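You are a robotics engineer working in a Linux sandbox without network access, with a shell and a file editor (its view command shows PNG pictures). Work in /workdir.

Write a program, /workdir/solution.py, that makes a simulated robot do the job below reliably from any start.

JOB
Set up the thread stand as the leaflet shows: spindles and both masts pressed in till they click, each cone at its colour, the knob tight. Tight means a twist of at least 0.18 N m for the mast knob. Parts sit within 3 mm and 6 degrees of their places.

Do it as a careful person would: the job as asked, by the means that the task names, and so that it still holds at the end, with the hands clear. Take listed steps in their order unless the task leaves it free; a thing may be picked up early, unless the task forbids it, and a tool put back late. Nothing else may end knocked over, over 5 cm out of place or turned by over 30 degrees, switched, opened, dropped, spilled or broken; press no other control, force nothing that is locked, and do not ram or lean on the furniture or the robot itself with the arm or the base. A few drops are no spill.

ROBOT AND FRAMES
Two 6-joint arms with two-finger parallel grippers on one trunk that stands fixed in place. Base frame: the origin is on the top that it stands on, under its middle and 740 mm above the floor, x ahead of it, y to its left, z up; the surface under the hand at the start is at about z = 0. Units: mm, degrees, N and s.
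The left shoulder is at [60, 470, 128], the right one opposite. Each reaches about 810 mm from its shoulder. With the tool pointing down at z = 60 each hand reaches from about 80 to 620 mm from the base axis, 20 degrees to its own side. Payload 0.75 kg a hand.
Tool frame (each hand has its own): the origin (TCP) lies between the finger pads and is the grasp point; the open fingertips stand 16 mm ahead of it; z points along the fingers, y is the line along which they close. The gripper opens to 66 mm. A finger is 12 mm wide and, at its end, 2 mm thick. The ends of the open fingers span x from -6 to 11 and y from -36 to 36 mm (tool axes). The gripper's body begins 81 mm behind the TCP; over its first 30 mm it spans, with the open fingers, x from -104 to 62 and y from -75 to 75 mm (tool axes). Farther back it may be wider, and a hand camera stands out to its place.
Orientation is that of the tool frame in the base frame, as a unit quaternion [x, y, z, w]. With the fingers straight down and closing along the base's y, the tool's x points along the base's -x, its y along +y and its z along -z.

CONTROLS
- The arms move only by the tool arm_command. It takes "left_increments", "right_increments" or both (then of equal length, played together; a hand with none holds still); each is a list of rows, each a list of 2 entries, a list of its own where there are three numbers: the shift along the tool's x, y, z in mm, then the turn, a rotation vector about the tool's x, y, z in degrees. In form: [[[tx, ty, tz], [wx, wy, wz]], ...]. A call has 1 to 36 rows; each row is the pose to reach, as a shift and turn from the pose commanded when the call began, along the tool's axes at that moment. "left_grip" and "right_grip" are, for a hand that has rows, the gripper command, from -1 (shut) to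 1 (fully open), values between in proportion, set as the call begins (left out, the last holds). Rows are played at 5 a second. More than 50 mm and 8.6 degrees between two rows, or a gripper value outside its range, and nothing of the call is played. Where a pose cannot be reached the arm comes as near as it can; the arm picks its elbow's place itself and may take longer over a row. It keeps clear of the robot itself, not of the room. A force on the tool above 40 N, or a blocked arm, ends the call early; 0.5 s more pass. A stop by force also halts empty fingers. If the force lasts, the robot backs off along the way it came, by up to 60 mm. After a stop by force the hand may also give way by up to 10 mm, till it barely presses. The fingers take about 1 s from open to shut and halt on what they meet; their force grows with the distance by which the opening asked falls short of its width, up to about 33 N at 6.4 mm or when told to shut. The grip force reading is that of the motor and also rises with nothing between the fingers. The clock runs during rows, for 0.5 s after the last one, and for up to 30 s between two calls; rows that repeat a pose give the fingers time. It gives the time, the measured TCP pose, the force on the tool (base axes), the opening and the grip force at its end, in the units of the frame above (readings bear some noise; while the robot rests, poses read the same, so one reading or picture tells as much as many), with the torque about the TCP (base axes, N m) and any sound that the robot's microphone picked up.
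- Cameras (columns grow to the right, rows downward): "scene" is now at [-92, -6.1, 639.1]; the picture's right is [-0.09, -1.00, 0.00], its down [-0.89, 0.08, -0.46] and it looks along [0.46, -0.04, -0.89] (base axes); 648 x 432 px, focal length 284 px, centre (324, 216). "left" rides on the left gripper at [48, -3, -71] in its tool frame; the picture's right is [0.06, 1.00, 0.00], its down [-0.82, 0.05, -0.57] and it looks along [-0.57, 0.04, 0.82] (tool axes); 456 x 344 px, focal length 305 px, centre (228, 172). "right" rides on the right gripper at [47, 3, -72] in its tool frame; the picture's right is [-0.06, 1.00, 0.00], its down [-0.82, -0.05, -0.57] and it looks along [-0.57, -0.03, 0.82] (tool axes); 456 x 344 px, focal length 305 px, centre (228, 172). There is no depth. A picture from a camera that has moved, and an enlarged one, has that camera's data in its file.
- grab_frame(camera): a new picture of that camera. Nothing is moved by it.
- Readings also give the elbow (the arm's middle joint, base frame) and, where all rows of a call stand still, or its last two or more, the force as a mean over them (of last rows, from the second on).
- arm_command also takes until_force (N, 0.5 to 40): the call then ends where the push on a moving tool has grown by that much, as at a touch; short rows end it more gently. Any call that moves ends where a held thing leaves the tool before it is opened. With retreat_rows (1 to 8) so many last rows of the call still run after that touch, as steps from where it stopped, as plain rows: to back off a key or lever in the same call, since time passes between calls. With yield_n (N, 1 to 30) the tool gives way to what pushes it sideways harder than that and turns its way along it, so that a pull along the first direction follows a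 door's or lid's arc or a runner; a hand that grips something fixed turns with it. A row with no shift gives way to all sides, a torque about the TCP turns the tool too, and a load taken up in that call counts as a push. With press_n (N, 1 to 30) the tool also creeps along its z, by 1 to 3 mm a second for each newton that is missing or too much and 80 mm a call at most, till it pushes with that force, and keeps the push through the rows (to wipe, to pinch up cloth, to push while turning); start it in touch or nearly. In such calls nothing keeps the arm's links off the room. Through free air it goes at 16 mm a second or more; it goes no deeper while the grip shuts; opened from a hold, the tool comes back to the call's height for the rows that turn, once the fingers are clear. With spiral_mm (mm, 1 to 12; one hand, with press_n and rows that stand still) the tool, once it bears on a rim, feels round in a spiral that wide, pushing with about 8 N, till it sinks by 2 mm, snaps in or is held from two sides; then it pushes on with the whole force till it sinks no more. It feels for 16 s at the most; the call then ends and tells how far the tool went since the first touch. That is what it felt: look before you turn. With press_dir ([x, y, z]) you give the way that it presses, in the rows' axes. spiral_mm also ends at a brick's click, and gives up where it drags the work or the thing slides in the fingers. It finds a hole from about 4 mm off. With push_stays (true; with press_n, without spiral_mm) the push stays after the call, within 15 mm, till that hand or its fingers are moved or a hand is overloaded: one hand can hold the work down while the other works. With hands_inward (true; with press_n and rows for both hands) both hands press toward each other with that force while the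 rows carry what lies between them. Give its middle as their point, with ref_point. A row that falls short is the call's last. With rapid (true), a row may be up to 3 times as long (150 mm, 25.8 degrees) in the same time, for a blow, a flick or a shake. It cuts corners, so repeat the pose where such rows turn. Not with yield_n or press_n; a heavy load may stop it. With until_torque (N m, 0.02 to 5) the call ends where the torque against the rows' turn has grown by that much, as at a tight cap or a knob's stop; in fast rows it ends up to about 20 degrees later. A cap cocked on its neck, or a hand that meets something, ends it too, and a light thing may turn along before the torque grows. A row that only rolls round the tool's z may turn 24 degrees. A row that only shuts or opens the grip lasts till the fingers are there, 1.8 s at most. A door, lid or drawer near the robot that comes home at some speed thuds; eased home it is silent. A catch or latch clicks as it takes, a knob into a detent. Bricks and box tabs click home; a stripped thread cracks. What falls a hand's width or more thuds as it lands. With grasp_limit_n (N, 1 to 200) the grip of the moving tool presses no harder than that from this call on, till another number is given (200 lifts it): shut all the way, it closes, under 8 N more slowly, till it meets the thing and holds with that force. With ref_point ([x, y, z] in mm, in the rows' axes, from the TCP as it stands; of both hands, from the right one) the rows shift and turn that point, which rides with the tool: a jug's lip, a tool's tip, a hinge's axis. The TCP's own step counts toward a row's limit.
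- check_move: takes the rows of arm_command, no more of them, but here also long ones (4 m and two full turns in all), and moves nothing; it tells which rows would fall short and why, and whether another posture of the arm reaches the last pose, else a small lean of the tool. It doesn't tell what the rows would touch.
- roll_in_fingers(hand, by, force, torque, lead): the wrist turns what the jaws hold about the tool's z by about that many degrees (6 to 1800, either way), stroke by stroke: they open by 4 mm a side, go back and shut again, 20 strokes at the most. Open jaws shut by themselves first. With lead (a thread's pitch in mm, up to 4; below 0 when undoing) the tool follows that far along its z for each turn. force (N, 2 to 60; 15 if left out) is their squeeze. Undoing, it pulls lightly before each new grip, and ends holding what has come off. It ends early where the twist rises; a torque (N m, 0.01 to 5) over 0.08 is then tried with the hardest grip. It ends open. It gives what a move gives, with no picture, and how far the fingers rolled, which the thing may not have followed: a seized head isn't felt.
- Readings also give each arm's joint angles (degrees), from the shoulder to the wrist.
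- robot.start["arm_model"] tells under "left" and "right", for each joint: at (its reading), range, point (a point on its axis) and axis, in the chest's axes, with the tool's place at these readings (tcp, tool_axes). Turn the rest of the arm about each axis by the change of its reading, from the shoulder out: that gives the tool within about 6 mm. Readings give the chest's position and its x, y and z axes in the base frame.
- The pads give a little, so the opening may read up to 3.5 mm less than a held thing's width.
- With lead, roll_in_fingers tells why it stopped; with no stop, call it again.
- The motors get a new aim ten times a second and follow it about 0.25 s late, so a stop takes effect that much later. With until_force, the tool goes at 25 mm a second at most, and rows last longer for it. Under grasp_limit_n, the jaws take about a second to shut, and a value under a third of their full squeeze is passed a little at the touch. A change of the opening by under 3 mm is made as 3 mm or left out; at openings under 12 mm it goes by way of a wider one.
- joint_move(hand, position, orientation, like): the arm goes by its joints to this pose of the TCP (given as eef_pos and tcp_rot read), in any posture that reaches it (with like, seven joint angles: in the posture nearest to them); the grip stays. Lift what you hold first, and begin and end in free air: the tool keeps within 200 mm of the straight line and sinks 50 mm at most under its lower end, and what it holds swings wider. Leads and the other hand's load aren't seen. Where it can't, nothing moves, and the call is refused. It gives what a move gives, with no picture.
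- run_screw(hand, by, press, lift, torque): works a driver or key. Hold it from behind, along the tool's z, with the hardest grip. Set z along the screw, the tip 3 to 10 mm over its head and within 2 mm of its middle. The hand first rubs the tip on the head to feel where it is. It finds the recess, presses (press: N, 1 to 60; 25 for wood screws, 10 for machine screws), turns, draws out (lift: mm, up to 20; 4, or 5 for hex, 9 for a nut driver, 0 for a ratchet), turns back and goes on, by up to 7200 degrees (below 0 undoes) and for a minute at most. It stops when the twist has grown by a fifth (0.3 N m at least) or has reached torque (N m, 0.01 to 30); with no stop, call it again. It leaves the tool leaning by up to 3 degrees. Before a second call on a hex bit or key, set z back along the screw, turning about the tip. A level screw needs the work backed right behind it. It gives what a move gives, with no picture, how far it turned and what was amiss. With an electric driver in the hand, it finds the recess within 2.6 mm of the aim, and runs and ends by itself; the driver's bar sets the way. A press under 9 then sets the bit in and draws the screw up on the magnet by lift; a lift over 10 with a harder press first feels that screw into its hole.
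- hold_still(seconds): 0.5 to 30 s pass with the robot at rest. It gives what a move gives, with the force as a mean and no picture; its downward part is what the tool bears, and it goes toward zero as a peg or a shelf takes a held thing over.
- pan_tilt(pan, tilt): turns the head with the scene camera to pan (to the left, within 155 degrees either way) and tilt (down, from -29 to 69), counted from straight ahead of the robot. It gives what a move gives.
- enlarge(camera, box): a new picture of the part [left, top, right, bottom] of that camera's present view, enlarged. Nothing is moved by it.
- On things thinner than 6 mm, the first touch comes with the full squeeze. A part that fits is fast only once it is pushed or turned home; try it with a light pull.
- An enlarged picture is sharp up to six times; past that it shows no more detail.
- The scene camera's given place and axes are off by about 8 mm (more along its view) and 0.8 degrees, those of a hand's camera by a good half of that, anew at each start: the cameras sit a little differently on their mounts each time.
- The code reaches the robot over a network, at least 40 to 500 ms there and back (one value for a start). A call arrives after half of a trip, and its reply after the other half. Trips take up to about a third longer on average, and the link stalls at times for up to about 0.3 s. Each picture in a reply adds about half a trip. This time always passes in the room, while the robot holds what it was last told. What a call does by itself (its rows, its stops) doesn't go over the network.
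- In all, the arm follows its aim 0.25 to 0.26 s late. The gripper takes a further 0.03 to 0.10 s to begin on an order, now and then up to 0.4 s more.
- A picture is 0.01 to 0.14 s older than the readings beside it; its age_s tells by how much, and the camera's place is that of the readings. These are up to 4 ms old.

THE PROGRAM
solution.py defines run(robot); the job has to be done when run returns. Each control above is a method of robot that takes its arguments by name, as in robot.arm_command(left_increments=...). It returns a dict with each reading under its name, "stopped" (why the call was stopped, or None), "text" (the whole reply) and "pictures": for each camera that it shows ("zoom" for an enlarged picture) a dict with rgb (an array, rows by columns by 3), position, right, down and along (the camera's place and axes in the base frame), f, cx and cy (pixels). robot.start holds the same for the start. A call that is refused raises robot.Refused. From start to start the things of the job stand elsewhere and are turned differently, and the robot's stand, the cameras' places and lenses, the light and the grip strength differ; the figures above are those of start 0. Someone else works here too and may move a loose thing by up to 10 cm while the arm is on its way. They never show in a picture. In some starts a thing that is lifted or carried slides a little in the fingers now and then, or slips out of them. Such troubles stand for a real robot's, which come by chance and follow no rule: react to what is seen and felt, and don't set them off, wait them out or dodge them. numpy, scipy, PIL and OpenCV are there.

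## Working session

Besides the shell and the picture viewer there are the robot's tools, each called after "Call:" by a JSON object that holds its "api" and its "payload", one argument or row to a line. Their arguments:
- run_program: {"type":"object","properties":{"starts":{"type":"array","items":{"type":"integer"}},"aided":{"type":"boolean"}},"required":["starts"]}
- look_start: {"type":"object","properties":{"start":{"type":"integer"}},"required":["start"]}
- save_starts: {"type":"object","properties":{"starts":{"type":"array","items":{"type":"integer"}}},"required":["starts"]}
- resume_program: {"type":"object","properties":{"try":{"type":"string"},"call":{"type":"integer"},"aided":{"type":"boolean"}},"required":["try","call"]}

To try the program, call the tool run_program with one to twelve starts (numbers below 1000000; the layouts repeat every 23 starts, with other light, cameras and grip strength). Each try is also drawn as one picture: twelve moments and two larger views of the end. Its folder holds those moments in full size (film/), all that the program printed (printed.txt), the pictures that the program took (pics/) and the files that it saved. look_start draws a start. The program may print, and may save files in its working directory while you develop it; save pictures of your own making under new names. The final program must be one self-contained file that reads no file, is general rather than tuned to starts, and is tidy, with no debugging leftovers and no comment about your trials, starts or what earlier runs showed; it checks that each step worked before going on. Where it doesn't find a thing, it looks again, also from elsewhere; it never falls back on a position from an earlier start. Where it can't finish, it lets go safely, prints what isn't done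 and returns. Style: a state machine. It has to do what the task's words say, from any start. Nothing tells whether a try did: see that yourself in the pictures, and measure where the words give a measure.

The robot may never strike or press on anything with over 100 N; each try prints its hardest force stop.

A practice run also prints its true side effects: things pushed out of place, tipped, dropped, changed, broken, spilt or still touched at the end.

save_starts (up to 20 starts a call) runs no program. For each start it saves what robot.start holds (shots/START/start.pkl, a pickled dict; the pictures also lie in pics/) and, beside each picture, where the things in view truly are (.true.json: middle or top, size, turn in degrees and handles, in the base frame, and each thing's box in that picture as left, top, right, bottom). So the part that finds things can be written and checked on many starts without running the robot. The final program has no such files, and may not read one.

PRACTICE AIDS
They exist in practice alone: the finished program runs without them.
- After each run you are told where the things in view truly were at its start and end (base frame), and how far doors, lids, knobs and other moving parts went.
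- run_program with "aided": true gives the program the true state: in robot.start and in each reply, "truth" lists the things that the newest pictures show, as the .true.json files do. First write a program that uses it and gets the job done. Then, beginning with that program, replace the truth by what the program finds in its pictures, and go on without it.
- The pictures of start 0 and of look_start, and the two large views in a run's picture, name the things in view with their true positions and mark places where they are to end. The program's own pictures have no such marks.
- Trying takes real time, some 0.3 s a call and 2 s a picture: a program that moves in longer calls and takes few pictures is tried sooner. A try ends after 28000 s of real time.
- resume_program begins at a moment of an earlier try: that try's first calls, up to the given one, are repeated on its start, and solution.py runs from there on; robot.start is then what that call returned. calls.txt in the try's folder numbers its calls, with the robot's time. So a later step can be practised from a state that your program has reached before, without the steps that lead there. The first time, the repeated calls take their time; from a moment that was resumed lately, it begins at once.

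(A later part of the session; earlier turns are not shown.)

```bash
cd /workdir && wc -l src/*.py && cat build.py && cat src/h_job.py
```

```text
   192 src/a_core.py
   303 src/b_fit.py
   261 src/c_shapes.py
    81 src/d_rig.py
   233 src/e_arm.py
   365 src/f_world.py
   560 src/g_plan.py
   527 src/h_job.py
    37 src/i_dev.py
    15 src/kin0.py
    77 src/v0.py
    39 src/xlib.py
  2690 total
"""build.py [exp/main.py ...] [--final] : concatenates src modules (+ experiment) into solution.py"""
import sys,glob
final='--final' in sys.argv
files=sorted(glob.glob('/workdir/src/[a-z]_*.py'))+[a for a in sys.argv[1:] if not a.startswith('--')]
text=''.join(open(f).read() for f in files)
if final: text=''.join(l for l in text.splitlines(True) if '#DEV' not in l)
compile(text,'solution.py','exec')
open('/workdir/solution.py','w').write(text); print(len(text.splitlines()),'lines')


# ---------------------------------------------------------------- the state machine

WIGGLES = [(0, 0, 0), (1.3, 0, 3), (-1.3, 0, -3), (0, 1.3, 0), (0, -1.3, 0)]   # mm, mm and degrees
TIGHT = 0.23    # N m as read, with a margin over what the job asks


class Job:
    """Each state does one step, checks that it worked, and returns the next state."""

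    MOST_STEPS = 400
    MOST_SETBACKS = 9   # without another part getting home in between

    def __init__(self, robot):
        self.rig, self.world = Rig(robot), World()
        self.overview = None        # the latest picture of the whole table
        self.was_short = False      # whether a part was missing in it
        self.complete = None        # the last picture before it with no part missing
        self.lost_at = None         # where a part was last known to be
        self.hunts = 0              # how many have been in vain
        self.calibrated_at = None   # the base's pose when the arms were last calibrated on it
        self.base_goal = None       # where the base is being slid to
        self.pull = self.carry = None
        self.held = None            # the pose of the carried part in the tool's frame
        self.doubtful = None        # a part that may or may not be in its place on the stand
        self.busy = None            # the hand that set out last
        self.hopeless = False       # whether there have been too many setbacks to go on

    def run(self, state):
        setbacks = []
        for _ in range(self.MOST_STEPS):
            dump(self, state)  #DEV
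            try:
                state = state()
            except (Setback, ValueError, TypeError, cv2.error) as setback:
                if not isinstance(setback, Setback): import traceback; log("CRASH", traceback.format_exc()); print("CRASH")  #DEV
                print(f"{state.__name__}: {setback}")
                log("SETBACK", state.__name__, setback)  #DEV
                if len(setbacks) >= DEV_SETBACKS: break  #DEV
                setbacks.append(sum(t.home for t in self.world.fitted))
                if self.busy:
                    self.world.shunned = self.world.shunned[-3:] + [self.rig.arms[self.busy].pose()]
                spent = setbacks.count(setbacks[-1]) - self.MOST_SETBACKS
                self.hopeless, state = self.hopeless or spent >= 0, self.recover if spent < 3 else None
            if state is None:
                break
        pickle.dump(TRACE, open("trace.pkl", "wb"))  #DEV
        self.report()

    # ------------------------------------------------------------ states

    def begin(self):
        self.rig.call("pan_tilt", pan=0, tilt=62)
        for hand, arm in self.rig.arms.items():
            arm.swing(PARK[hand], 66)
        return self.survey

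    def survey(self):
        self.look_over()
        if self.calibrated_at is None or not self.world.fitted and effort(self.calibrated_at, self.world.base.pose) > 30:
            return self.calibrate
        return self.choose

    def calibrate(self):
        calibration, world = self.rig.calibration, self.world
        calibration.base_has_moved(world.base.pose)
        calibration.add(self.overview, Fit([self.overview], base_shape, world.base.pose, spread(5, 12, DEG, 0.03)))
        for arm in self.rig.arms.values():
            self.calibrate_arm(arm, thorough=self.calibrated_at is None)
        log("calibration", calibration.residuals, calibration.x[-3:], *[calibration.offsets(h) / DEG for h in HANDS], *[calibration.x[calibration.MOUNT[h]][:3] for h in HANDS])  #DEV
        self.overview.pose = calibration.camera("scene", self.overview.reported)
        self.calibrated_at = calibration.base()
        world.wall_distance = None
        world.survey(self.overview)
        return self.choose

    def choose(self):
        world = self.world
        if self.held is not None:
            return self.replan
        if self.doubtful:
            return self.inspect
        unfinished = next((t for t in world.fitted if not t.home), None)
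        if unfinished:
            return self.tighten if unfinished.kind is KNOB else self.press
        if due(world) is None:
            return self.finish
        parts = [t for t in world.racked() + world.loose if t.kind is due(world)]
        if not parts or (world.missing() and not self.hunts):
            return self.hunt if self.hunts < 3 else self.give_up
        if any(thing.suspect for thing in parts):
            return self.review
        if due(world) in (SPINDLE, HOLDER) and (self.base_goal is not None or not workable(world.base.pose, 14)):
            return self.make_room
        self.carry = (None if world.fitted else plan_clearing(world)) or plan_fitting(world, parts)
        return self.pick

    def hunt(self):
        """Looks for a missing part, which may have fallen over or onto something."""
        self.look_over()
        for thing in self.world.missing()[:1]:
            for view, earlier in self.outlooks():
                if any(self.examine(guess) for guess in self.world.hunt(view, thing, earlier)[:2]):
                    break
            else:
                self.hunts += 1
                raise Setback(f"the {thing} is nowhere to be seen")
        self.hunts = 0
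        return self.choose

    def review(self):
        """Has a close look at a part that may have rolled on, or that a hand did not find as the overview shows it."""
        thing = next(t for t in self.world.loose if t.suspect and t.kind is due(self.world))
        thing.suspect = False
        if not self.examine(thing) and not thing.is_astray():
            self.world.put(thing)
        return self.choose

    def make_room(self):
        """Plans the next pull on the base, or first clears a part out of its way."""
        move = None if self.base_goal is None else Move(self.world, self.base_goal)
        if move is None or move.pulls is None:
            move = plan_move(self.world)
        self.base_goal = move.goal if move.pulls else None
        if not move.pulls:
            return self.survey
        if not move.in_the_way:
            self.pull = move.pulls[0]
            return self.haul
        for thing in move.in_the_way:
            self.carry = plan_set_aside(self.world, thing, move.end, move.swept())
            if self.carry:
                return self.pick
        raise Setback(f"there is no room to set the {move.in_the_way[0]} aside")

    def haul(self):
        pull, base, arm = self.pull, self.world.base, self.rig.arms[self.pull.hand]
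        self.travel(arm, backed(base.pose @ pull.grip, 45), 66)
        self.sight_base(self.look(arm, base), 8)
        poses = [base.pose @ inv(pull.poses[0]) @ B @ pull.grip for B in pull.poses]
        arm.ease(poses[0], (24, 14, 0), -poses[0][:3, 2])
        self.grip(arm, base, 2 * SEAT_RADIUS)
        way = (poses[-1] - poses[0])[:3, 3] / gap(poses[-1], poses[0])
        arm.haul(poses[1:], way * (10 + 8 * abs(way @ base.pose[:3, 0])) + UP * 4)
        uncovered = footprint(base.pose, BASE.solids, 15)
        reached = min(poses, key=lambda T: gap(T, arm.pose()))
        self.world.move_base(shifted(reached @ inv(pull.grip), (apply(arm.pose(), PAD) - apply(reached, PAD)) * (1, 1, 0)))
        self.world.bare |= uncovered
        arm.set_opening(66)
        arm.glide(backed(arm.pose(), 55))
        self.sight_base(self.look(arm, base), 20, about=apply(arm.pose(), PAD))
        return self.make_room

    def pick(self):
        carry, thing = self.carry, self.carry.thing
        kind, arm, at = thing.kind, self.rig.arms[carry.hand], thing.pose @ flat(0, 0, carry.pick_spin)
        log("pick", thing, thing.pose[:3, 3], "lean %.0f" % (lean_of(at) / DEG), "to", carry.seat, carry.goal[:3, 3], "lean %.0f" % (lean_of(carry.goal) / DEG), carry.hand, "tilt %.0f %.0f" % (carry.pick_tilt / DEG, carry.tilt / DEG), "cost %.1f" % carry.cost)  #DEV

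        def tool(back=0.0):
            return backed(grasp(at, kind, 0, carry.pick_tilt), back)
        self.travel(arm, tool(stand_off(kind)), wide_for(kind))
        at = self.sight_part(arm, thing, at, 14)
        arm.glide(tool(stand_off(kind) - 10), tool(9), step=10)
        at = self.sight_part(arm, thing, at, 4)
        arm.ease(tool(), (4, 0), -arm.pose()[:3, 2])
        arm.settle(tool(), 1.5)
        if kind in CLICK_IN and at[2, 2] < 0.5 and thing.middle()[2] < 12:
            arm.feel_down(6)    # a thin rod lying on the table is held well only with the fingertips right down
        if arm.touches():
            arm.relax()
        self.grip(arm, thing, kind.width)
        x, _, z = apply(holding(kind, 0, carry.pick_tilt) @ inv(arm.pose()) @ at, UP * kind.grip) - UP * kind.grip
        log("      held", twist(holding(kind, 0, carry.pick_tilt) @ inv(arm.pose()) @ at) / np.r_[1, 1, 1, DEG, DEG, DEG])  #DEV
        self.held = inv(holding(kind, 0, carry.tilt)) @ pose((x, 0, z))
        self.world.take(thing)
        arm.glide(shifted(arm.pose(), UP * carry.rise_at_pick()), step=6)
        return self.place

    def place(self):
        carry, thing = self.carry, self.carry.thing
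        kind, arm, clicks = thing.kind, self.rig.arms[carry.hand], self.rig.clicks

        def target(rise=0.0):
            goal = carry.goal if carry.seat is None else seated(kind, self.world.base.pose, carry.seat)
            return shifted(goal @ flat(0, 0, carry.place_spin) @ inv(self.held), UP * rise)
        self.travel(arm, target(carry.rise_at_goal()))
        for _ in range(5):
            view = self.look(arm, self.world.base)
            if is_upright(thing.pose):
                self.sight_held(arm, view)
            if carry.seat is not None:
                self.sight_base(view, 3)
            if gap(arm.pose(), target()) < 10 and arm.pose()[2, 3] > target(carry.depth() + 6)[2, 3]:
                short = self.lower(arm, target(), carry.depth())
                if short < (kind.drop if carry.depth() else 25):
                    break
                arm.glide(shifted(arm.pose(), UP * (carry.rise_at_goal() - short)), step=8)
            else:
                arm.glide(target(carry.rise_at_goal()), step=6)
        else:
            raise Setback(f"the {thing} does not go into its place")
        arm.relax()
        thing.pose, thing.seat, thing.slot = target() @ self.held, carry.seat, carry.slot
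        thing.home = carry.seat is not None and self.rig.clicks > clicks
        self.carry, self.held, self.doubtful = None, None, None if carry.seat is None else thing
        self.world.put(thing)
        arm.set_opening(wide_for(kind))
        arm.glide(backed(arm.pose(), stand_off(kind) - 8), step=10)
        if self.doubtful and self.is_in_place(arm, thing):
            self.accept(thing)
        if not is_upright(carry.goal) and not self.examine(thing):
            raise Setback(f"the {thing} has rolled away")
        return self.choose

    def replan(self):
        """Finds another way to set down the part in hand: where it was going, else where it came from."""
        carry, thing = self.carry, self.carry.thing
        if carry.seat is not None:
            carry.goal = seated(thing.kind, self.world.base.pose, carry.seat)
        carry.tries += 1
        if carry.tries > 2 or not carry.plan_placing(self.world.obstacles()):
            self.carry = plan_putting_down(self.world, carry)
        return self.place

    def inspect(self):
        """Looks at the place where the doubtful part should be."""
        thing = self.doubtful
        thing.pose = seated(thing.kind, self.world.base.pose, thing.seat)
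        for hand, T in plan_inspection(thing, self.world.obstacles(thing)):
            self.travel(self.rig.arms[hand], T, 66)
            if self.is_in_place(self.rig.arms[hand], thing):
                self.accept(thing)
                return self.choose
        self.world.fitted = [t for t in self.world.fitted if t is not thing]
        self.doubtful = None
        raise Setback(f"the {thing} is not in its place")

    def press(self):
        thing = next(t for t in self.world.fitted if not t.home)

        def top():
            return apply(seated(thing.kind, self.world.base.pose, thing.seat), UP * (thing.kind.height + 1))
        hand, T = plan_press(top(), self.world.obstacles(thing), self.busy)
        log("press", thing, hand)  #DEV
        arm, planned, fresh = self.rig.arms[hand], top(), hand != self.busy
        self.travel(arm, shifted(T, UP * 14), 0)
        if fresh:
            self.sight_base(self.look(arm, self.world.base), 3)
        T = shifted(T, top() - planned)
        arm.ease(T, (8, 3))
        arm.settle(shifted(T, UP * 3))
        thing.home = arm.press()
        firm = abs(arm.pose()[2, 3] - T[2, 3] + 1) < 4
        arm.glide(shifted(T, UP * 16), step=6)
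        thing.presses += firm
        thing.home |= thing.presses > 1     # it stays put under the hardest push, so it has clicked before
        if not thing.home:
            self.doubtful = thing
            raise Setback(f"the {thing} did not click")
        return self.choose

    def tighten(self):
        knob = self.doubtful = self.world.fitted[-1]
        hand = min(HANDS, key=lambda hand: norm(knob.pose[:3, 3] - SHOULDER[hand]))
        arm, out = self.rig.arms[hand], knob.pose[:3, 3] - SHOULDER[hand]
        self.travel(arm, tool_down(knob.pose[:3, 3] + UP * 38, np.arctan2(out[1], out[0])), 46)
        knob.pose = self.sight_part(arm, knob, knob.pose, 4)
        hold = np.r_[knob.pose[:2, 3], KNOB.seat + 18.5]
        for stroke in range(14):
            arm.roll(-150 * DEG, 23 * DEG)
            if stroke == 0:
                arm.ease(tool_down(hold, heading_of(arm.pose())), (8, 3, 0))
            arm.settle(tool_down(hold, heading_of(arm.pose())), 1.8)
            self.grip(arm, knob, KNOB.width)
            if arm.roll(150 * DEG, 12 * DEG, until_torque=0.15):
                knob.home = arm.wring(TIGHT + 0.05) >= TIGHT
            arm.set_opening(44)
            if knob.home:
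                self.doubtful = None
                arm.glide(shifted(arm.pose(), UP * 22), step=8)
                return self.choose
        raise Setback("the knob does not come tight")

    def recover(self):
        """Draws the busy hand out of trouble; it keeps a part that it still holds."""
        if self.busy is None:
            return self.finish if self.hopeless else self.survey
        arm, carry = self.rig.arms[self.busy], self.carry
        arm.relax()
        if self.held is None and carry:
            self.carry, self.lost_at = None, carry.thing.middle()
            self.world.forget(carry.thing)
        elif self.held is not None and arm.opening() < 0.7 * carry.thing.kind.width:
            self.held = self.carry = self.world.carried = None
            self.lost_at = arm.pose()[:3, 3] * (1, 1, 0)
            if carry.seat is not None and gap(arm.pose(), carry.goal) < 90:
                self.doubtful = Thing(carry.thing.kind, carry.goal, carry.thing.colour, seat=carry.seat)
        if self.held is not None:
            rise = carry.goal[2, 3] + carry.rise_at_goal() - (arm.pose() @ self.held)[2, 3]
            if rise > 3 and gap(arm.pose() @ self.held, carry.goal) < 30:
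                arm.glide(shifted(arm.pose(), UP * rise), step=8)
        else:
            arm.set_opening(min(max(arm.opening() + 16, 30), 66))
            if clearance(arm.hand, arm.pose(), arm.opening(), self.obstacles()) < 12:
                self.back_off(arm)
        return self.give_up if self.hopeless else self.survey

    def give_up(self):
        """Sets down what is in hand and parks."""
        if self.held is not None:
            self.carry = plan_putting_down(self.world, self.carry)
            self.place()
        return self.finish

    def finish(self):
        for arm in self.rig.arms.values():
            self.park(arm)
        return None

    def report(self):
        undone = [f"{len(seats_for(kind)) - done} x {kind.name}" for kind in ORDER
                  if (done := sum(t.kind is kind and t.home for t in self.world.fitted)) < len(seats_for(kind))]
        print("Not done: " + ", ".join(undone) if undone else "The thread stand is set up.")

    # ------------------------------------------------------------ moving

    def obstacles(self):
        """The obstacles for a way, with a doubtful part taken to be there."""
        return Obstacles(self.world.things() + [self.doubtful] * bool(self.doubtful), self.world.wall_distance)

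    def park(self, arm):
        if effort(arm.pose(), PARK[arm.hand]) > 40:
            self.travel(arm, PARK[arm.hand], parking=True)

    def travel(self, arm, T, opening=None, parking=False, margin=16.0):
        """Takes a hand to T by a clear way, with the other one parked."""
        if not parking:
            self.park(next(other for other in self.rig.arms.values() if other is not arm))
        carrying = self.held is not None and arm.hand == self.carry.hand
        load = apply(self.held, self.carry.thing.kind.skin) if carrying else None
        widest = max(arm.opening(), opening or 0)
        self.busy = arm.hand
        route = find_route(arm.hand, arm.pose(), T, widest, self.obstacles(), load, margin)
        arm.glide(*route, step=28 if carrying else 36, opening=opening)

    def back_off(self, arm):
        ways = [backed(arm.pose(), by) for by in (45, 30, 15)] + [shifted(arm.pose(), UP * by) for by in (30, 15)]
        arm.glide(next((T for T in ways if joint_margin(inverse(arm.hand, T)) > -5 * DEG), arm.pose()), step=10)

    def grip(self, arm, thing, width):
        if abs(arm.set_opening(0) - width + 1) > 3.5:
            raise Setback(f"the fingers did not get hold of the {thing}")

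    def lower(self, arm, T, depth):
        """Lowers the held part into its place, wiggling it if it sticks; tells how far it stays short of T."""
        arm.ease(T, (depth + 9, depth + 3))
        arm.settle(shifted(T, UP * (depth + 3)))
        kind, wiggles, about = self.carry.thing.kind, list(WIGGLES) if depth else [], T @ self.held
        for _ in range(16):
            short, sticks = arm.pose()[2, 3] - T[2, 3], arm.force()[2] > arm.TOUCH
            if short < (kind.drop - 1 if sticks else 0.7) or (sticks and not wiggles):
                break
            if sticks:
                x, y, yaw = wiggles.pop(0)
                S = about @ flat(x, y, yaw * DEG * bool(kind.sides)) @ inv(self.held)
                arm.glide(shifted(S, UP * (short - 4)), step=6)
            else:
                arm.ease(T, [-0.5 if short < 9 else max(short - (7 if short > depth else 22), 5)])
        return arm.pose()[2, 3] - T[2, 3]

    def accept(self, thing):
        """Books a part as being in its place; one that has to click or be tightened is not home yet."""
        self.doubtful, thing.home = None, thing.home or thing.kind not in CLICK_IN + (KNOB,)
        if thing not in self.world.fitted:
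            self.world.put(thing)

    # ------------------------------------------------------------ looking

    def look(self, arm, at):
        view = arm.look(spare=0 if self.held is None else 6)
        for thing in self.world.things():
            if not thing.same(at):
                thing.hide_in(view)
        return view

    def look_over(self):
        for arm in self.rig.arms.values():
            self.park(arm)
        if self.overview and not self.was_short:
            self.complete = self.overview
        self.overview = self.rig.overview()
        self.world.survey(self.overview)
        self.was_short = bool(self.world.missing())
        for thing in self.world.loose:
            thing.suspect = not is_upright(thing.pose) or (self.lost_at is not None and norm((thing.middle() - self.lost_at)[:2]) < 30)

    def looks_at(self, point, count, distances):
        """Views of a point from the hand that is nearest to it."""
        for hand in sorted(HANDS, key=lambda hand: norm(point - SHOULDER[hand])):
            poses = plan_looks(hand, [point], self.obstacles(), count, 25, distances)
            for T in poses:
                self.travel(self.rig.arms[hand], T, 66)
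                yield self.rig.arms[hand].look()
            if poses:
                return

    def outlooks(self):
        """Views to hunt in, each with an earlier one to compare it with: the overview, then the hands' views."""
        for arm in self.rig.arms.values():
            arm.hide_in(self.overview)
        yield from ((self.overview, earlier) for earlier in dict.fromkeys([self.complete, None]))
        start = self.world.base.middle() if self.lost_at is None else self.lost_at
        points = [np.array([x, y, 0.0]) for x in (130, 370, 600) for y in (-420, -140, 140, 420)]
        for point in [start] + sorted(points, key=lambda point: norm(point - start)):
            yield from ((view, None) for view in self.looks_at(point, 1 + (point is start), (250, 330)))

    def examine(self, thing):
        """Finds a loose part's pose from close by, from two sides; forgets the part if it is not there."""
        world, middle = self.world, thing.middle()
        world.forget(thing)
        world.put(thing)
        views = list(self.looks_at(middle, 2, 150 + thing.kind.height / 4 + np.array([0, 40])))
        world.forget(thing)
        for view, known in itertools.product(views, [MOUNTS] + world.things()):
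            known.hide_in(view)
        self.lost_at = middle
        near_edge = min(outside(t.kind.solids[0], apply(inv(t.pose), middle)) for t in world.things()) < 50
        alike = [t for t in world.missing() + [t for t in world.loose if t.unseen]
                 if t.kind is not thing.kind and t.kind in CLICK_IN and thing.kind in CLICK_IN]
        fits = [(fit, t) for t in [thing] + alike if views and (fit := identify(views, t.kind, middle, near_edge))]
        for fit, t in fits: [note("examine_" + t.kind.name.split()[-1], view, fit.shape, thing.pose, fit) for view in views]  #DEV
        fit, found = max(fits, key=lambda pair: pair[0].quality, default=(None, None))
        if fit is None or fit.quality < 0.45:
            return False
        world.forget(found)
        found.pose, found.unseen = levelled(found.kind, fit.pose), False
        world.put(found)
        return found is thing

    def calibrate_arm(self, arm, thorough):
        calibration, base, views = self.rig.calibration, self.world.base, []
        targets = apply(base.pose, [(x, 0, SEAT_TOP) for x in (-110, -50, 0, 50, 110)])
        for T in plan_looks(arm.hand, targets, self.world.obstacles(), 7 if thorough else 3, 35):
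            self.travel(arm, T, 66, margin=32)
            view = self.look(arm, base)
            swing = np.array([0, 0, 0, 11, 11, 9]) * DEG * (1 if thorough else 0.3)
            guess = search(view, base_shape, base.pose, swing, about=view.pose, step=5)[0][0]
            fit = Fit([view], base_shape, guess, spread(10, 15, 3 * DEG, 3 * DEG), reaches=(16, 12, 8, 5, 3, 2, 2))
            note("calib", view, base_shape, base.pose, fit)  #DEV
            views.append(view)
            if fit.quality > 0.55 and fit.count > 60:
                calibration.add(view, fit)
                self.world.move_base(calibration.base())
        if thorough:
            view = views[0]
            view.rgb, view.blurred, view.pose = np.max([v.rgb for v in views], 0), {}, calibration.mount(arm.hand)
            view.cover[:] = -np.inf
            guess = search(view, open_fingers_shape, np.eye(4), (9, 9, 9, 0, 0, 0), step=4)[0][0]
            fit = Fit([view], open_fingers_shape, guess, spread(3, 3, 0.5 * DEG, 0.5 * DEG))
            note("fingers", view, open_fingers_shape, np.eye(4), fit)  #DEV
            if fit.quality > 0.5:
                calibration.add(view, fit, of_base=False)
                self.world.move_base(calibration.base())

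    def sight_base(self, view, span, about=None):
        base = self.world.base
        if len(outline_in(view, base_shape, base.pose)[0]) < 30:
            return
        pivot = base.pose if about is None else pose((*about[:2], 0))
        fit = locate(view, base_shape, base.pose, (span, span, 0, 0, 0, span * 0.008 * (about is not None)),
                     spread(min(span, 5), yaw=min(span, 5) / 200), pivot)
        note("base", view, base_shape, base.pose, fit)  #DEV
        if fit.quality < 0.45:
            raise Setback("the base is not where it was")
        self.world.move_base(fit.pose)

    def sight_part(self, arm, thing, at, span):
        """The pose of a part that stands within span of at, as the hand's camera sees it."""
        if not is_upright(at):
            return at
        kind, view = thing.kind, self.look(arm, thing)
        yaw = span * {BAR: 0.004, MAST: 0.005, EXTENSION: 0.025}.get(kind, 0)
        loose = spread(3, kind.width / 12, 0.3 * DEG, yaw, kind.grip)
        fit = locate(view, kind.shape, at, (span, span, 0, 0, 0, yaw), loose)
        note(kind.name.split()[-1], view, kind.shape, at, fit)  #DEV
        if kind is KNOB and Fit([view], knob_hole_shape, fit.pose @ UPTURNED, spread(1), (5, 3, 2)).quality > 0.75:
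            thing.pose, self.carry = fit.pose @ UPTURNED, None
            raise Setback("the knob is upside down")
        if fit.quality < (0.42 if span > 4 else 0.3):
            raise Setback(f"the {thing} is not where it was")
        return levelled(kind, fit.pose)

    def is_in_place(self, arm, thing):
        kind, view = thing.kind, self.look(arm, thing)
        fit = locate(view, kind.shape, thing.pose, (3, 3, 0, 0, 0, 0), spread(2, 2, DEG, 0.03 * bool(kind.sides)))
        note("placed_" + kind.name.split()[-1], view, kind.shape, thing.pose, fit)  #DEV
        return fit.quality > 0.42 and abs(fit.pose[2, 3] - thing.pose[2, 3]) < (8 if kind is KNOB else 4)

    def sight_held(self, arm, view):
        """Finds how the part sits in the fingers: as before, or slid along them."""
        kind, before = self.carry.thing.kind, arm.pose() @ self.held

        def fit_from(x, z, slack):
            guess = before @ pose((x, 0, z + kind.grip), rot_y(0.4 * DEG * x)) @ pose(-UP * kind.grip)
            pitch = 4 * DEG if kind is BAR else (0.8 + 0.8 * slack) * DEG
            loose = spread((slack, 0.6), slack, (0.7 * DEG, pitch), 0.01 * bool(kind.sides), kind.grip)
            fit = Fit([view], kind.shape, guess, loose, reaches=(8, 5, 3, 3))
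            x, _, z = apply(inv(before) @ fit.pose, UP * kind.grip) - UP * kind.grip
            fit.quality -= 0.25 * abs(x) / kind.width + 0.015 * max(z, 0)   # it is likelier to have slid down
            return fit
        fit = fit_from(0, 0, 0.9)
        if fit.quality < 0.82:
            across, down = int(kind.width / 13), min(0.3 * kind.height + 3, 24)
            slides = itertools.product(4.5 * np.arange(-across, across + 1), np.arange(6.5, -down, -2.5))
            slid = max((fit_from(x, z, 1.5) for x, z in slides), key=lambda fit: fit.quality)
            fit = slid if slid.quality > fit.quality + 0.1 else fit
        note("held_" + kind.name.split()[-1], view, kind.shape, before, fit)  #DEV
        if fit.quality > 0.42:
            self.held = inv(arm.pose()) @ fit.pose
        view.hide(apply(arm.pose() @ self.held, kind.skin))


def run(robot):
    if resume(robot): return  #DEV
    job = Job(robot)
    job.run(job.begin)
```

```bash
cd /workdir && cat src/f_world.py
```

```text
# ---------------------------------------------------------------- what is where

CELL = 3.0
GRID = np.stack(np.meshgrid(np.arange(-60, 780, CELL), np.arange(-630, 690, CELL), indexing="ij"), -1)


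def level(z):
    """The grid of cells over the table, at height z."""
    return np.dstack([GRID, np.full(GRID.shape[:2], float(z))])


def cells(points):
    index = np.clip(np.round((points[..., :2] - GRID[0, 0]) / CELL), 0, np.array(GRID.shape[:2]) - 1).astype(int)
    return index[..., 0], index[..., 1]


def outside(solid, points):
    """How far points lie outside a solid, seen from above."""
    x, y, half_x, half_y, radius = solid[:5]
    return norm(np.maximum(np.abs(points[..., :2] - (x, y)) - (half_x, half_y), 0)) - radius


@dataclass(eq=False)
class Thing:
    kind: Kind
    pose: np.ndarray
    colour: str = None
    slot: tuple = None      # its place in the rack
    seat: float = None      # where along the base it has been fitted
    home: bool = False      # whether it has been pressed home or tightened there
    presses: int = 0        # how often it has stood the hardest push there
    unseen: bool = False    # whether it did not show in the latest picture of the table
    suspect: bool = False   # whether it needs a close look before it is taken

    def __str__(self):
        return f"{self.colour} cone" if self.kind is CONE else self.kind.name

    def middle(self):
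        return apply(self.pose, UP * self.kind.height / 2)

    def is_astray(self):
        """Whether a loose part rests otherwise than such parts are laid out."""
        return self.slot is None and (self.kind.patch is None or not is_upright(self.pose) or self.pose[2, 3] > 6)

    def same(self, other):
        return self is other or (other is not None and self.slot is not None and self.slot == other.slot)

    def share(self, view, colour):
        """How much of the thing's body has this colour in a view; NaN if it is out of view."""
        x, y, half_x, half_y, radius, bottom, top = self.kind.patch
        inner = skin((x, y, 0.6 * half_x, 0.6 * half_y, 0.6 * radius, bottom, top), 6.0)
        seen, hit = view.shows(colour, apply(self.pose, inner))
        return hit.sum() / seen.sum() if seen.mean() > 0.3 else np.nan

    def is_gone(self, view):
        return self.kind.patch is not None and self.share(view, "table") > 0.6

    def hide_in(self, view):
        for solid in self.kind.solids:
            points = apply(self.pose, skin(solid))
            view.hide(points, points[:, 2].max() - 2)


# The robot's own fixed parts: what its arms and the camera's pole stand on, and that pole.
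MOUNTS = Thing(Kind("mounts", None, (rod(55, 0, 15), rod(42, 0, 60, x=-5), *[
    solid for x, y, _ in SHOULDER.values()
    for solid in (rod(108, 0, 22, x, y), rod(72, 0, 85, x, y), rod(55, 0, 170, x, y))])), np.eye(4))
POLE = Thing(Kind("pole", None, (rod(42, 60, 700, x=-5),)), np.eye(4))


def candidates(view, kind, colour, count, taken):
    """The likeliest poses of a thing of this colour standing on the table, with their scores."""
    heights = np.linspace(*kind.patch[-2:], 3)
    body = np.mean([view.shows(colour, level(z))[1] for z in heights], 0).astype("f4")
    table = np.max([view.shows("table", level(z))[1] for z in (0, *heights[1:])], 0).astype("f4")
    body[taken] = 0
    half = int((norm(np.array(kind.patch[2:4])) + kind.patch[4] + 25) / CELL)
    around = np.dstack(np.mgrid[-half:half + 1, -half:half + 1]) * CELL
    yaws = [0.0] if kind.patch[4] else np.arange(0, 180, 4) * DEG
    scores = []
    for yaw in yaws:
        away = outside(kind.patch, around @ rot_z(yaw)[:2, :2])
        within, halo = (away <= 0).astype("f4"), ((away > 8) & (away < 20)).astype("f4")
        share = [cv2.filter2D(image, -1, kernel / kernel.sum(), borderType=cv2.BORDER_CONSTANT)
                 for image, kernel in ((body, within), (table, halo))]
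        scores.append(share[0] * share[1])
    score, yaw, found = np.max(scores, 0), np.take(yaws, np.argmax(scores, 0)), []
    for _ in range(count):
        best = np.unravel_index(score.argmax(), score.shape)
        found.append((flat(*GRID[best], yaw[best]), score[best]))
        score[footprint(found[-1][0], [kind.patch], 25)] = 0
    return found


def footprint(T, solids, margin):
    """The cells that these solids cover at pose T."""
    return distance_to(np.any([hull_of(np.c_[cells(apply(T, skin(solid)))]) for solid in solids], 0)) <= margin


def hull_of(indices):
    return cv2.fillConvexPoly(np.zeros(GRID.shape[:2], "u1"), cv2.convexHull(indices[:, ::-1].astype("i4")), 1) > 0


def distance_to(mask):
    return cv2.distanceTransform((mask == 0).astype("u1"), cv2.DIST_L2, 5) * CELL


def fit_standing(view, kind, guess, shift=6.0, slack=0.0):
    """Fits a thing that stands on the table; slack allows for an uncalibrated camera."""
    yaws = (0, 22, 45, 67) if kind is EXTENSION else (0,)
    loose = spread(shift, 12 * slack, DEG * slack, 0.2 if kind is EXTENSION else 0.05 * bool(kind.sides))
    return max((Fit([view], kind.shape, guess @ flat(0, 0, yaw * DEG), loose) for yaw in yaws),
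               key=lambda fit: fit.quality)


def fit_resting(views, kind, shape, guess, slack=1.0):
    """Fits a part that stands or lies at about guess, with less quality where much of it is hidden."""
    if is_upright(guess):
        loose = spread(4, slack, 0.3 * slack ** 2 * DEG, 0.2 * bool(kind.sides), kind.height / 2)
    else:
        loose = spread((slack, 4), 4, (5 * DEG, slack * DEG), 0, kind.height / 2)
    fit = Fit(views, shape, guess, loose, reaches=(4 + 2 * slack, 6, 4, 3, 2, 2)[slack == 1:])
    whole = Outline(apply(inv(fit.pose), views[0].pose[:3, 3]), fit.pose[2, :3])
    shape(whole)
    shown = max(len(outline_in(view, shape, fit.pose)[0]) for view in views)
    fit.quality *= min(1, shown / (0.75 * len(np.vstack(whole.rows))))
    fit.shape = shape
    return fit


def rummage(view, rests, centre, span):
    """For each of these rests, its likeliest place within span of a point: (score, pose, shape), the best first."""
    trials = [(score, T, shape) for rest, shape in rests
              for T, score in search(view, shape, pose(centre) @ rest, (span, span, 0, 0, 0, 0), pose(centre))]
    return sorted(trials, key=lambda trial: -trial[0])


def fits_about(view, kind, centre, span):
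    """Fits of a part that stands or lies within span of a point, from its likeliest poses there."""
    trials = rummage(view, kind.rests, centre, span)
    best = trials[:3] + [trial for trial in trials[3:] if trial[2] == kind.shape][:1]
    return [fit_resting([view], kind, shape, T) for score, T, shape in best if score > 0.12]


def either_way(kind, T):
    """A fallen part's pose, and the same with its ends changed over."""
    return [T, T @ pose(UP * kind.height, rot_y(np.pi) @ rot_z(np.pi))][:1 + (T[2, 2] < 0.8 and kind.height > 80)]


def identify(views, kind, point):
    """The best fit of a part that rests about a point: on the table, or else anyhow on top of something."""
    fits = [fit_resting(views, kind, fit.shape, T) for view in views
            for fit in fits_about(view, kind, np.r_[point[:2], 0], 30) for T in either_way(kind, fit.pose)]
    if len(views) > 1 and max((fit.quality for fit in fits), default=0) < 0.75:
        trials = []
        for (first, second) in (views, views[::-1]):
            for score, T, shape in rummage(first, kind.tumbles, np.r_[point[:2], 10], 30)[:40]:
                middle = apply(T, UP * kind.height / 2)
                sight = pose(middle, np.linalg.svd((middle - first.pose[:3, 3])[None])[2].T)
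                T, more = search(second, shape, T, (28, 2, 2, 0, 0, 0), sight)[0]
                trials.append((score + more, T, shape))
        for _, guess, shape in sorted(trials, key=lambda trial: -trial[0])[:8]:
            for T in either_way(kind, guess):
                fit = fit_resting(views, kind, shape, T, 5)
                fit.quality -= 0.08
                fits += [fit] if -3 < apply(fit.pose, kind.sections)[..., 2].min() < 30 else []
    return max(fits, key=lambda fit: fit.quality, default=None)


def levelled(kind, T):
    """A standing part's pose without the slight lean of a fit."""
    return shifted(flat(0, 0, yaw_of(T), -kind.grip), apply(T, UP * kind.grip)) if is_upright(T) else T


def is_upright(T):
    return lean_of(T) < 6 * DEG


def tags_shown(view, base):
    """How much of the four colour tags shows where they belong on a base at this pose."""
    spots = np.array([(x, TAG_Y + y, PLATE_TOP) for x in range(-15, 16, 5) for y in range(-12, 13, 3)])
    return sum(view.shows(colour, apply(base, spots + (seat, 0, 0)))[1].mean() for colour, seat in SEATS.items())


class World:
    """The things on the table as last seen, the parts fitted so far, and where there is room."""

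    WANTED = [(BAR, "black", 1), *[(CONE, colour, 1) for colour in SEATS],
              (HOLDER, "black", 4), (KNOB, "red", 1), (EXTENSION, "black", 1), (SPINDLE, None, 4), (MAST, None, 1)]

    def __init__(self):
        self.base = self.rack = self.carried = None
        self.loose, self.fitted, self.slots = [], [], None
        self.bare = self.wall_distance = None
        self.shunned = []   # tool poses at which something went wrong

    def racked(self):
        return [Thing(kind, self.rack.pose @ pose((x, 0, z)), slot=(kind, x, z)) for kind, x, z in self.slots]

    def things(self):
        return [self.base, self.rack, *self.racked(), *self.loose, *self.fitted]

    def obstacles(self, without=None):
        return Obstacles([t for t in self.things() if not t.same(without)], self.wall_distance, self.shunned)

    def take(self, thing):
        self.forget(thing)
        self.bare |= footprint(thing.pose, thing.kind.solids, 10) & (thing.slot is None)
        self.carried = thing
        for other in self.loose:
            other.suspect |= not is_upright(other.pose)

    def put(self, thing):
        self.carried = None
        if thing.slot:
            self.slots.append(thing.slot)
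        else:
            (self.loose if thing.seat is None else self.fitted).append(thing)

    def move_base(self, T):
        for thing in self.fitted:
            thing.pose = T @ inv(self.base.pose) @ thing.pose
        self.base.pose = T

    def survey(self, view):
        """Finds everything in a picture of the whole table."""
        self.find_base(view)
        self.find_rack(view)
        self.bare = view.shows("table", level(0))[1]
        if self.wall_distance is None:
            self.find_walls(view)
        self.find_loose(view)

    def find_base(self, view):
        if self.base:
            for thing in self.fitted:
                thing.hide_in(view)
            fit = Fit([view], base_shape, self.base.pose, spread(5, yaw=0.03))
            view.cover[:] = -np.inf
            if fit.quality > 0.6:
                if norm(fit.pose - self.base.pose)[:2].max() > 3:
                    self.move_base(fit.pose)
                return
        guess, score = candidates(view, BASE, "white", 1, self.taken([]))[0]
        guess = max(guess, guess @ flat(0, 2 * BASE.patch[1], np.pi), key=lambda T: tags_shown(view, T))
        fit = fit_standing(view, BASE, guess, slack=not self.base)
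        log("base", score, fit.quality, fit.pose[:3, 3], tags_shown(view, guess), tags_shown(view, guess @ flat(0, -7, np.pi)))  #DEV
        if score < 0.3 or fit.quality < 0.4:
            raise Setback("the base was not found")
        self.base = self.base or Thing(BASE, np.eye(4), "white")
        self.move_base(flat(*view.on_plane(view.project(apply(fit.pose, UP * 20)), 20)[:2], yaw_of(fit.pose)))

    def find_rack(self, view):
        guess, score = candidates(view, RACK, "wood", 1, self.taken([self.base]))[0]
        if score < 0.4:
            if self.rack is None:
                raise Setback("the rack was not found")
            return
        ways = [fit_standing(view, RACK, guess).pose @ flat(0, 0, yaw) for yaw in (0, np.pi)]
        if self.rack is None:
            self.slots = list(RACK_SLOTS)
            _, x, z = RACK_SLOTS[-1]
            merits = [search(view, mast_shape, T @ pose((x, 0, z)), (8, 8, 0, 0, 0, 0), step=1.5)[0][1] for T in ways]
            log("rack ways", merits)  #DEV
        else:
            merits = [T[:3, 0] @ self.rack.pose[:3, 0] for T in ways]
        self.rack = Thing(RACK, ways[np.argmax(merits)], "wood")

    def find_walls(self, view):
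        """A wall runs along the table's left edge; what is pale and large beyond the parts is the leaflet."""
        pale = view.shows("white", level(0))[1] & (GRID[..., 0] > 380) & (GRID[..., 1] > -250)
        pale &= ~footprint(self.base.pose, BASE.solids, 35)
        pale = distance_to(distance_to(~pale) > 18) <= 18
        pale = distance_to(distance_to(pale) > 70) > 70
        left_edge = np.nonzero(self.bare[(GRID[:, 0, 0] > 100) & (GRID[:, 0, 0] < 600)].sum(0) > 15)[0].max()
        pale[:, left_edge:] = True
        self.wall_distance = distance_to(np.maximum.accumulate(pale, 0))

    def missing(self):
        """The parts whose whereabouts are not known."""
        known = [(t.kind, t.colour) for t in (*self.racked(), *self.loose, *self.fitted, self.carried) if t]
        missing = [Thing(kind, None, colour) for kind, colour, count in self.WANTED if known.count((kind, colour)) < count]
        return sorted(missing, key=lambda thing: ORDER.index(thing.kind))

    def forget(self, thing):
        self.slots = [slot for slot in self.slots if slot != thing.slot]
        self.loose = [t for t in self.loose if t is not thing]

    def hunt(self, view, thing, earlier=None):
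        """The likeliest poses of a missing part in a view, the best first."""
        for known in [MOUNTS] + self.things()[1:]:
            known.hide_in(view)
        kind, news, fits = thing.kind, view.news(earlier), []
        self.base.hide_in(view)
        top = hull_of(np.argwhere(distance_to(~self.bare) > 10)) & (self.wall_distance > 10)
        for z, area in ((0, top), (SEAT_TOP, footprint(self.base.pose, BASE.solids[:1], 0))):
            seen, coloured = view.shows(thing.colour or "table", level(z + 8))
            likely = (seen if kind in CLICK_IN else coloured) & area & view.at(news, view.project(level(z + 8)))
            for i, j in itertools.product(*[range(0, n, 20) for n in area.shape]):
                if likely[i:i + 20, j:j + 20].sum() > 6:
                    fits += fits_about(view, kind, np.r_[GRID[i, j] + 10 * CELL, z], 33)
        fits += [fit_resting([view], kind, kind.shape, self.rack.pose @ pose((x, 0, z)))
                 for owner, x, z in RACK_SLOTS if owner is kind and (owner, x, z) not in self.slots]
        fits = [fit for fit in fits if fit.quality > 0.33]
        for fit in fits:
            fit.quality *= view.at(news, outline_in(view, fit.shape, fit.pose)[1]).mean()
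        chosen = []
        for fit in sorted(fits, key=lambda fit: -fit.quality):
            found = Thing(kind, fit.pose, thing.colour)
            if (fit.quality > 0.3 and (not thing.colour or found.share(view, thing.colour) > 0.4)
                    and all(norm(view.project(found.middle()) - view.project(t.middle())) > 30 for t in chosen)):
                chosen.append(found)
                log("   hunt", found, "%.2f" % fit.quality, found.middle().round(), "lean %.0f" % (lean_of(fit.pose) / DEG))  #DEV
        return chosen

    def taken(self, things):
        return np.any([footprint(t.pose, t.kind.solids, 5) for t in (MOUNTS, *things)], 0)

    def find_loose(self, view):
        """Brings the loose parts up to date; one that is not seen stays unless its place is bare."""
        found = [t for t in self.loose if t.is_astray() and not t.is_gone(view)]
        taken = self.taken([self.base, self.rack, *found])
        for kind, colour, count in self.WANTED:
            count -= sum(t.kind is kind and t.colour == colour for t in (*self.fitted, *found, self.carried) if t)
            seen = []
            for guess, score in candidates(view, kind, colour, count + 1, taken) if count and colour else ():
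                fit = fit_standing(view, kind, guess)
                if score > (0.62 if colour == "black" else 0.3) and fit.quality > 0.45:
                    seen.append((score * fit.quality, Thing(kind, fit.pose, colour)))
            log("   seen", kind.name, colour, [(round(float(s), 2), t.pose[:2, 3].round().tolist()) for s, t in seen])  #DEV
            seen = [thing for _, thing in sorted(seen, key=lambda s: -s[0])]
            seen += [Thing(kind, t.pose, colour, unseen=True) for t in self.loose
                     if t.kind is kind and t.colour == colour and t not in found and not t.is_gone(view)
                     and all(gap(t.pose, other.pose) > 35 for other in seen)]
            found += seen[:count]
            taken |= self.taken(seen[:count])
        self.loose = found


class Obstacles:
    """Tells how far points are from the robot's fixed parts, the walls and some things."""

    LEAN = 0.4      # the leaflet leans back, which leaves more room higher up

    def __init__(self, things, wall_distance, shunned=()):
        self.wall_distance, self.shunned = wall_distance, shunned
        solids = [(t.pose @ pose((x, y, (bottom + top) / 2)), (half_x, half_y, (top - bottom) / 2), radius)
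                  for t in (MOUNTS, POLE, *things)
                  for x, y, half_x, half_y, radius, bottom, top in t.kind.solids]
        self.frames, self.half, self.radius = (np.array(column, "f4") for column in zip(*solids))
        self.extent = (np.abs(self.frames[:, :3, :3]) @ self.half[..., None])[..., 0] + self.radius[:, None]

    def dislike(self, T):
        return sum(2.0 for S in self.shunned if gap(S, T) < 60 and effort(pose(R=S[:3, :3]), pose(R=T[:3, :3])) < 100)

    def clearance(self, points, enough=50.0):
        low, high = points.min(0), points.max(0)
        near = (np.abs(self.frames[:, :3, 3] - (low + high) / 2) < self.extent + (high - low) / 2 + enough).all(1)
        frames, half = self.frames[near], self.half[near, None]
        d = np.maximum(np.abs((points.astype("f4") - frames[:, None, :3, 3]) @ frames[:, :3, :3]) - half, 0)
        side = np.hypot(d[..., 0], d[..., 1]) - self.radius[near, None]
        solids = np.where(d[..., 2] > 0, np.hypot(np.maximum(side, 0), d[..., 2]), side).min(initial=enough)
        return min(solids, self.wall_distance[cells(points - points[:, 2:] * (self.LEAN, 0, 0))].min() - 3)
```

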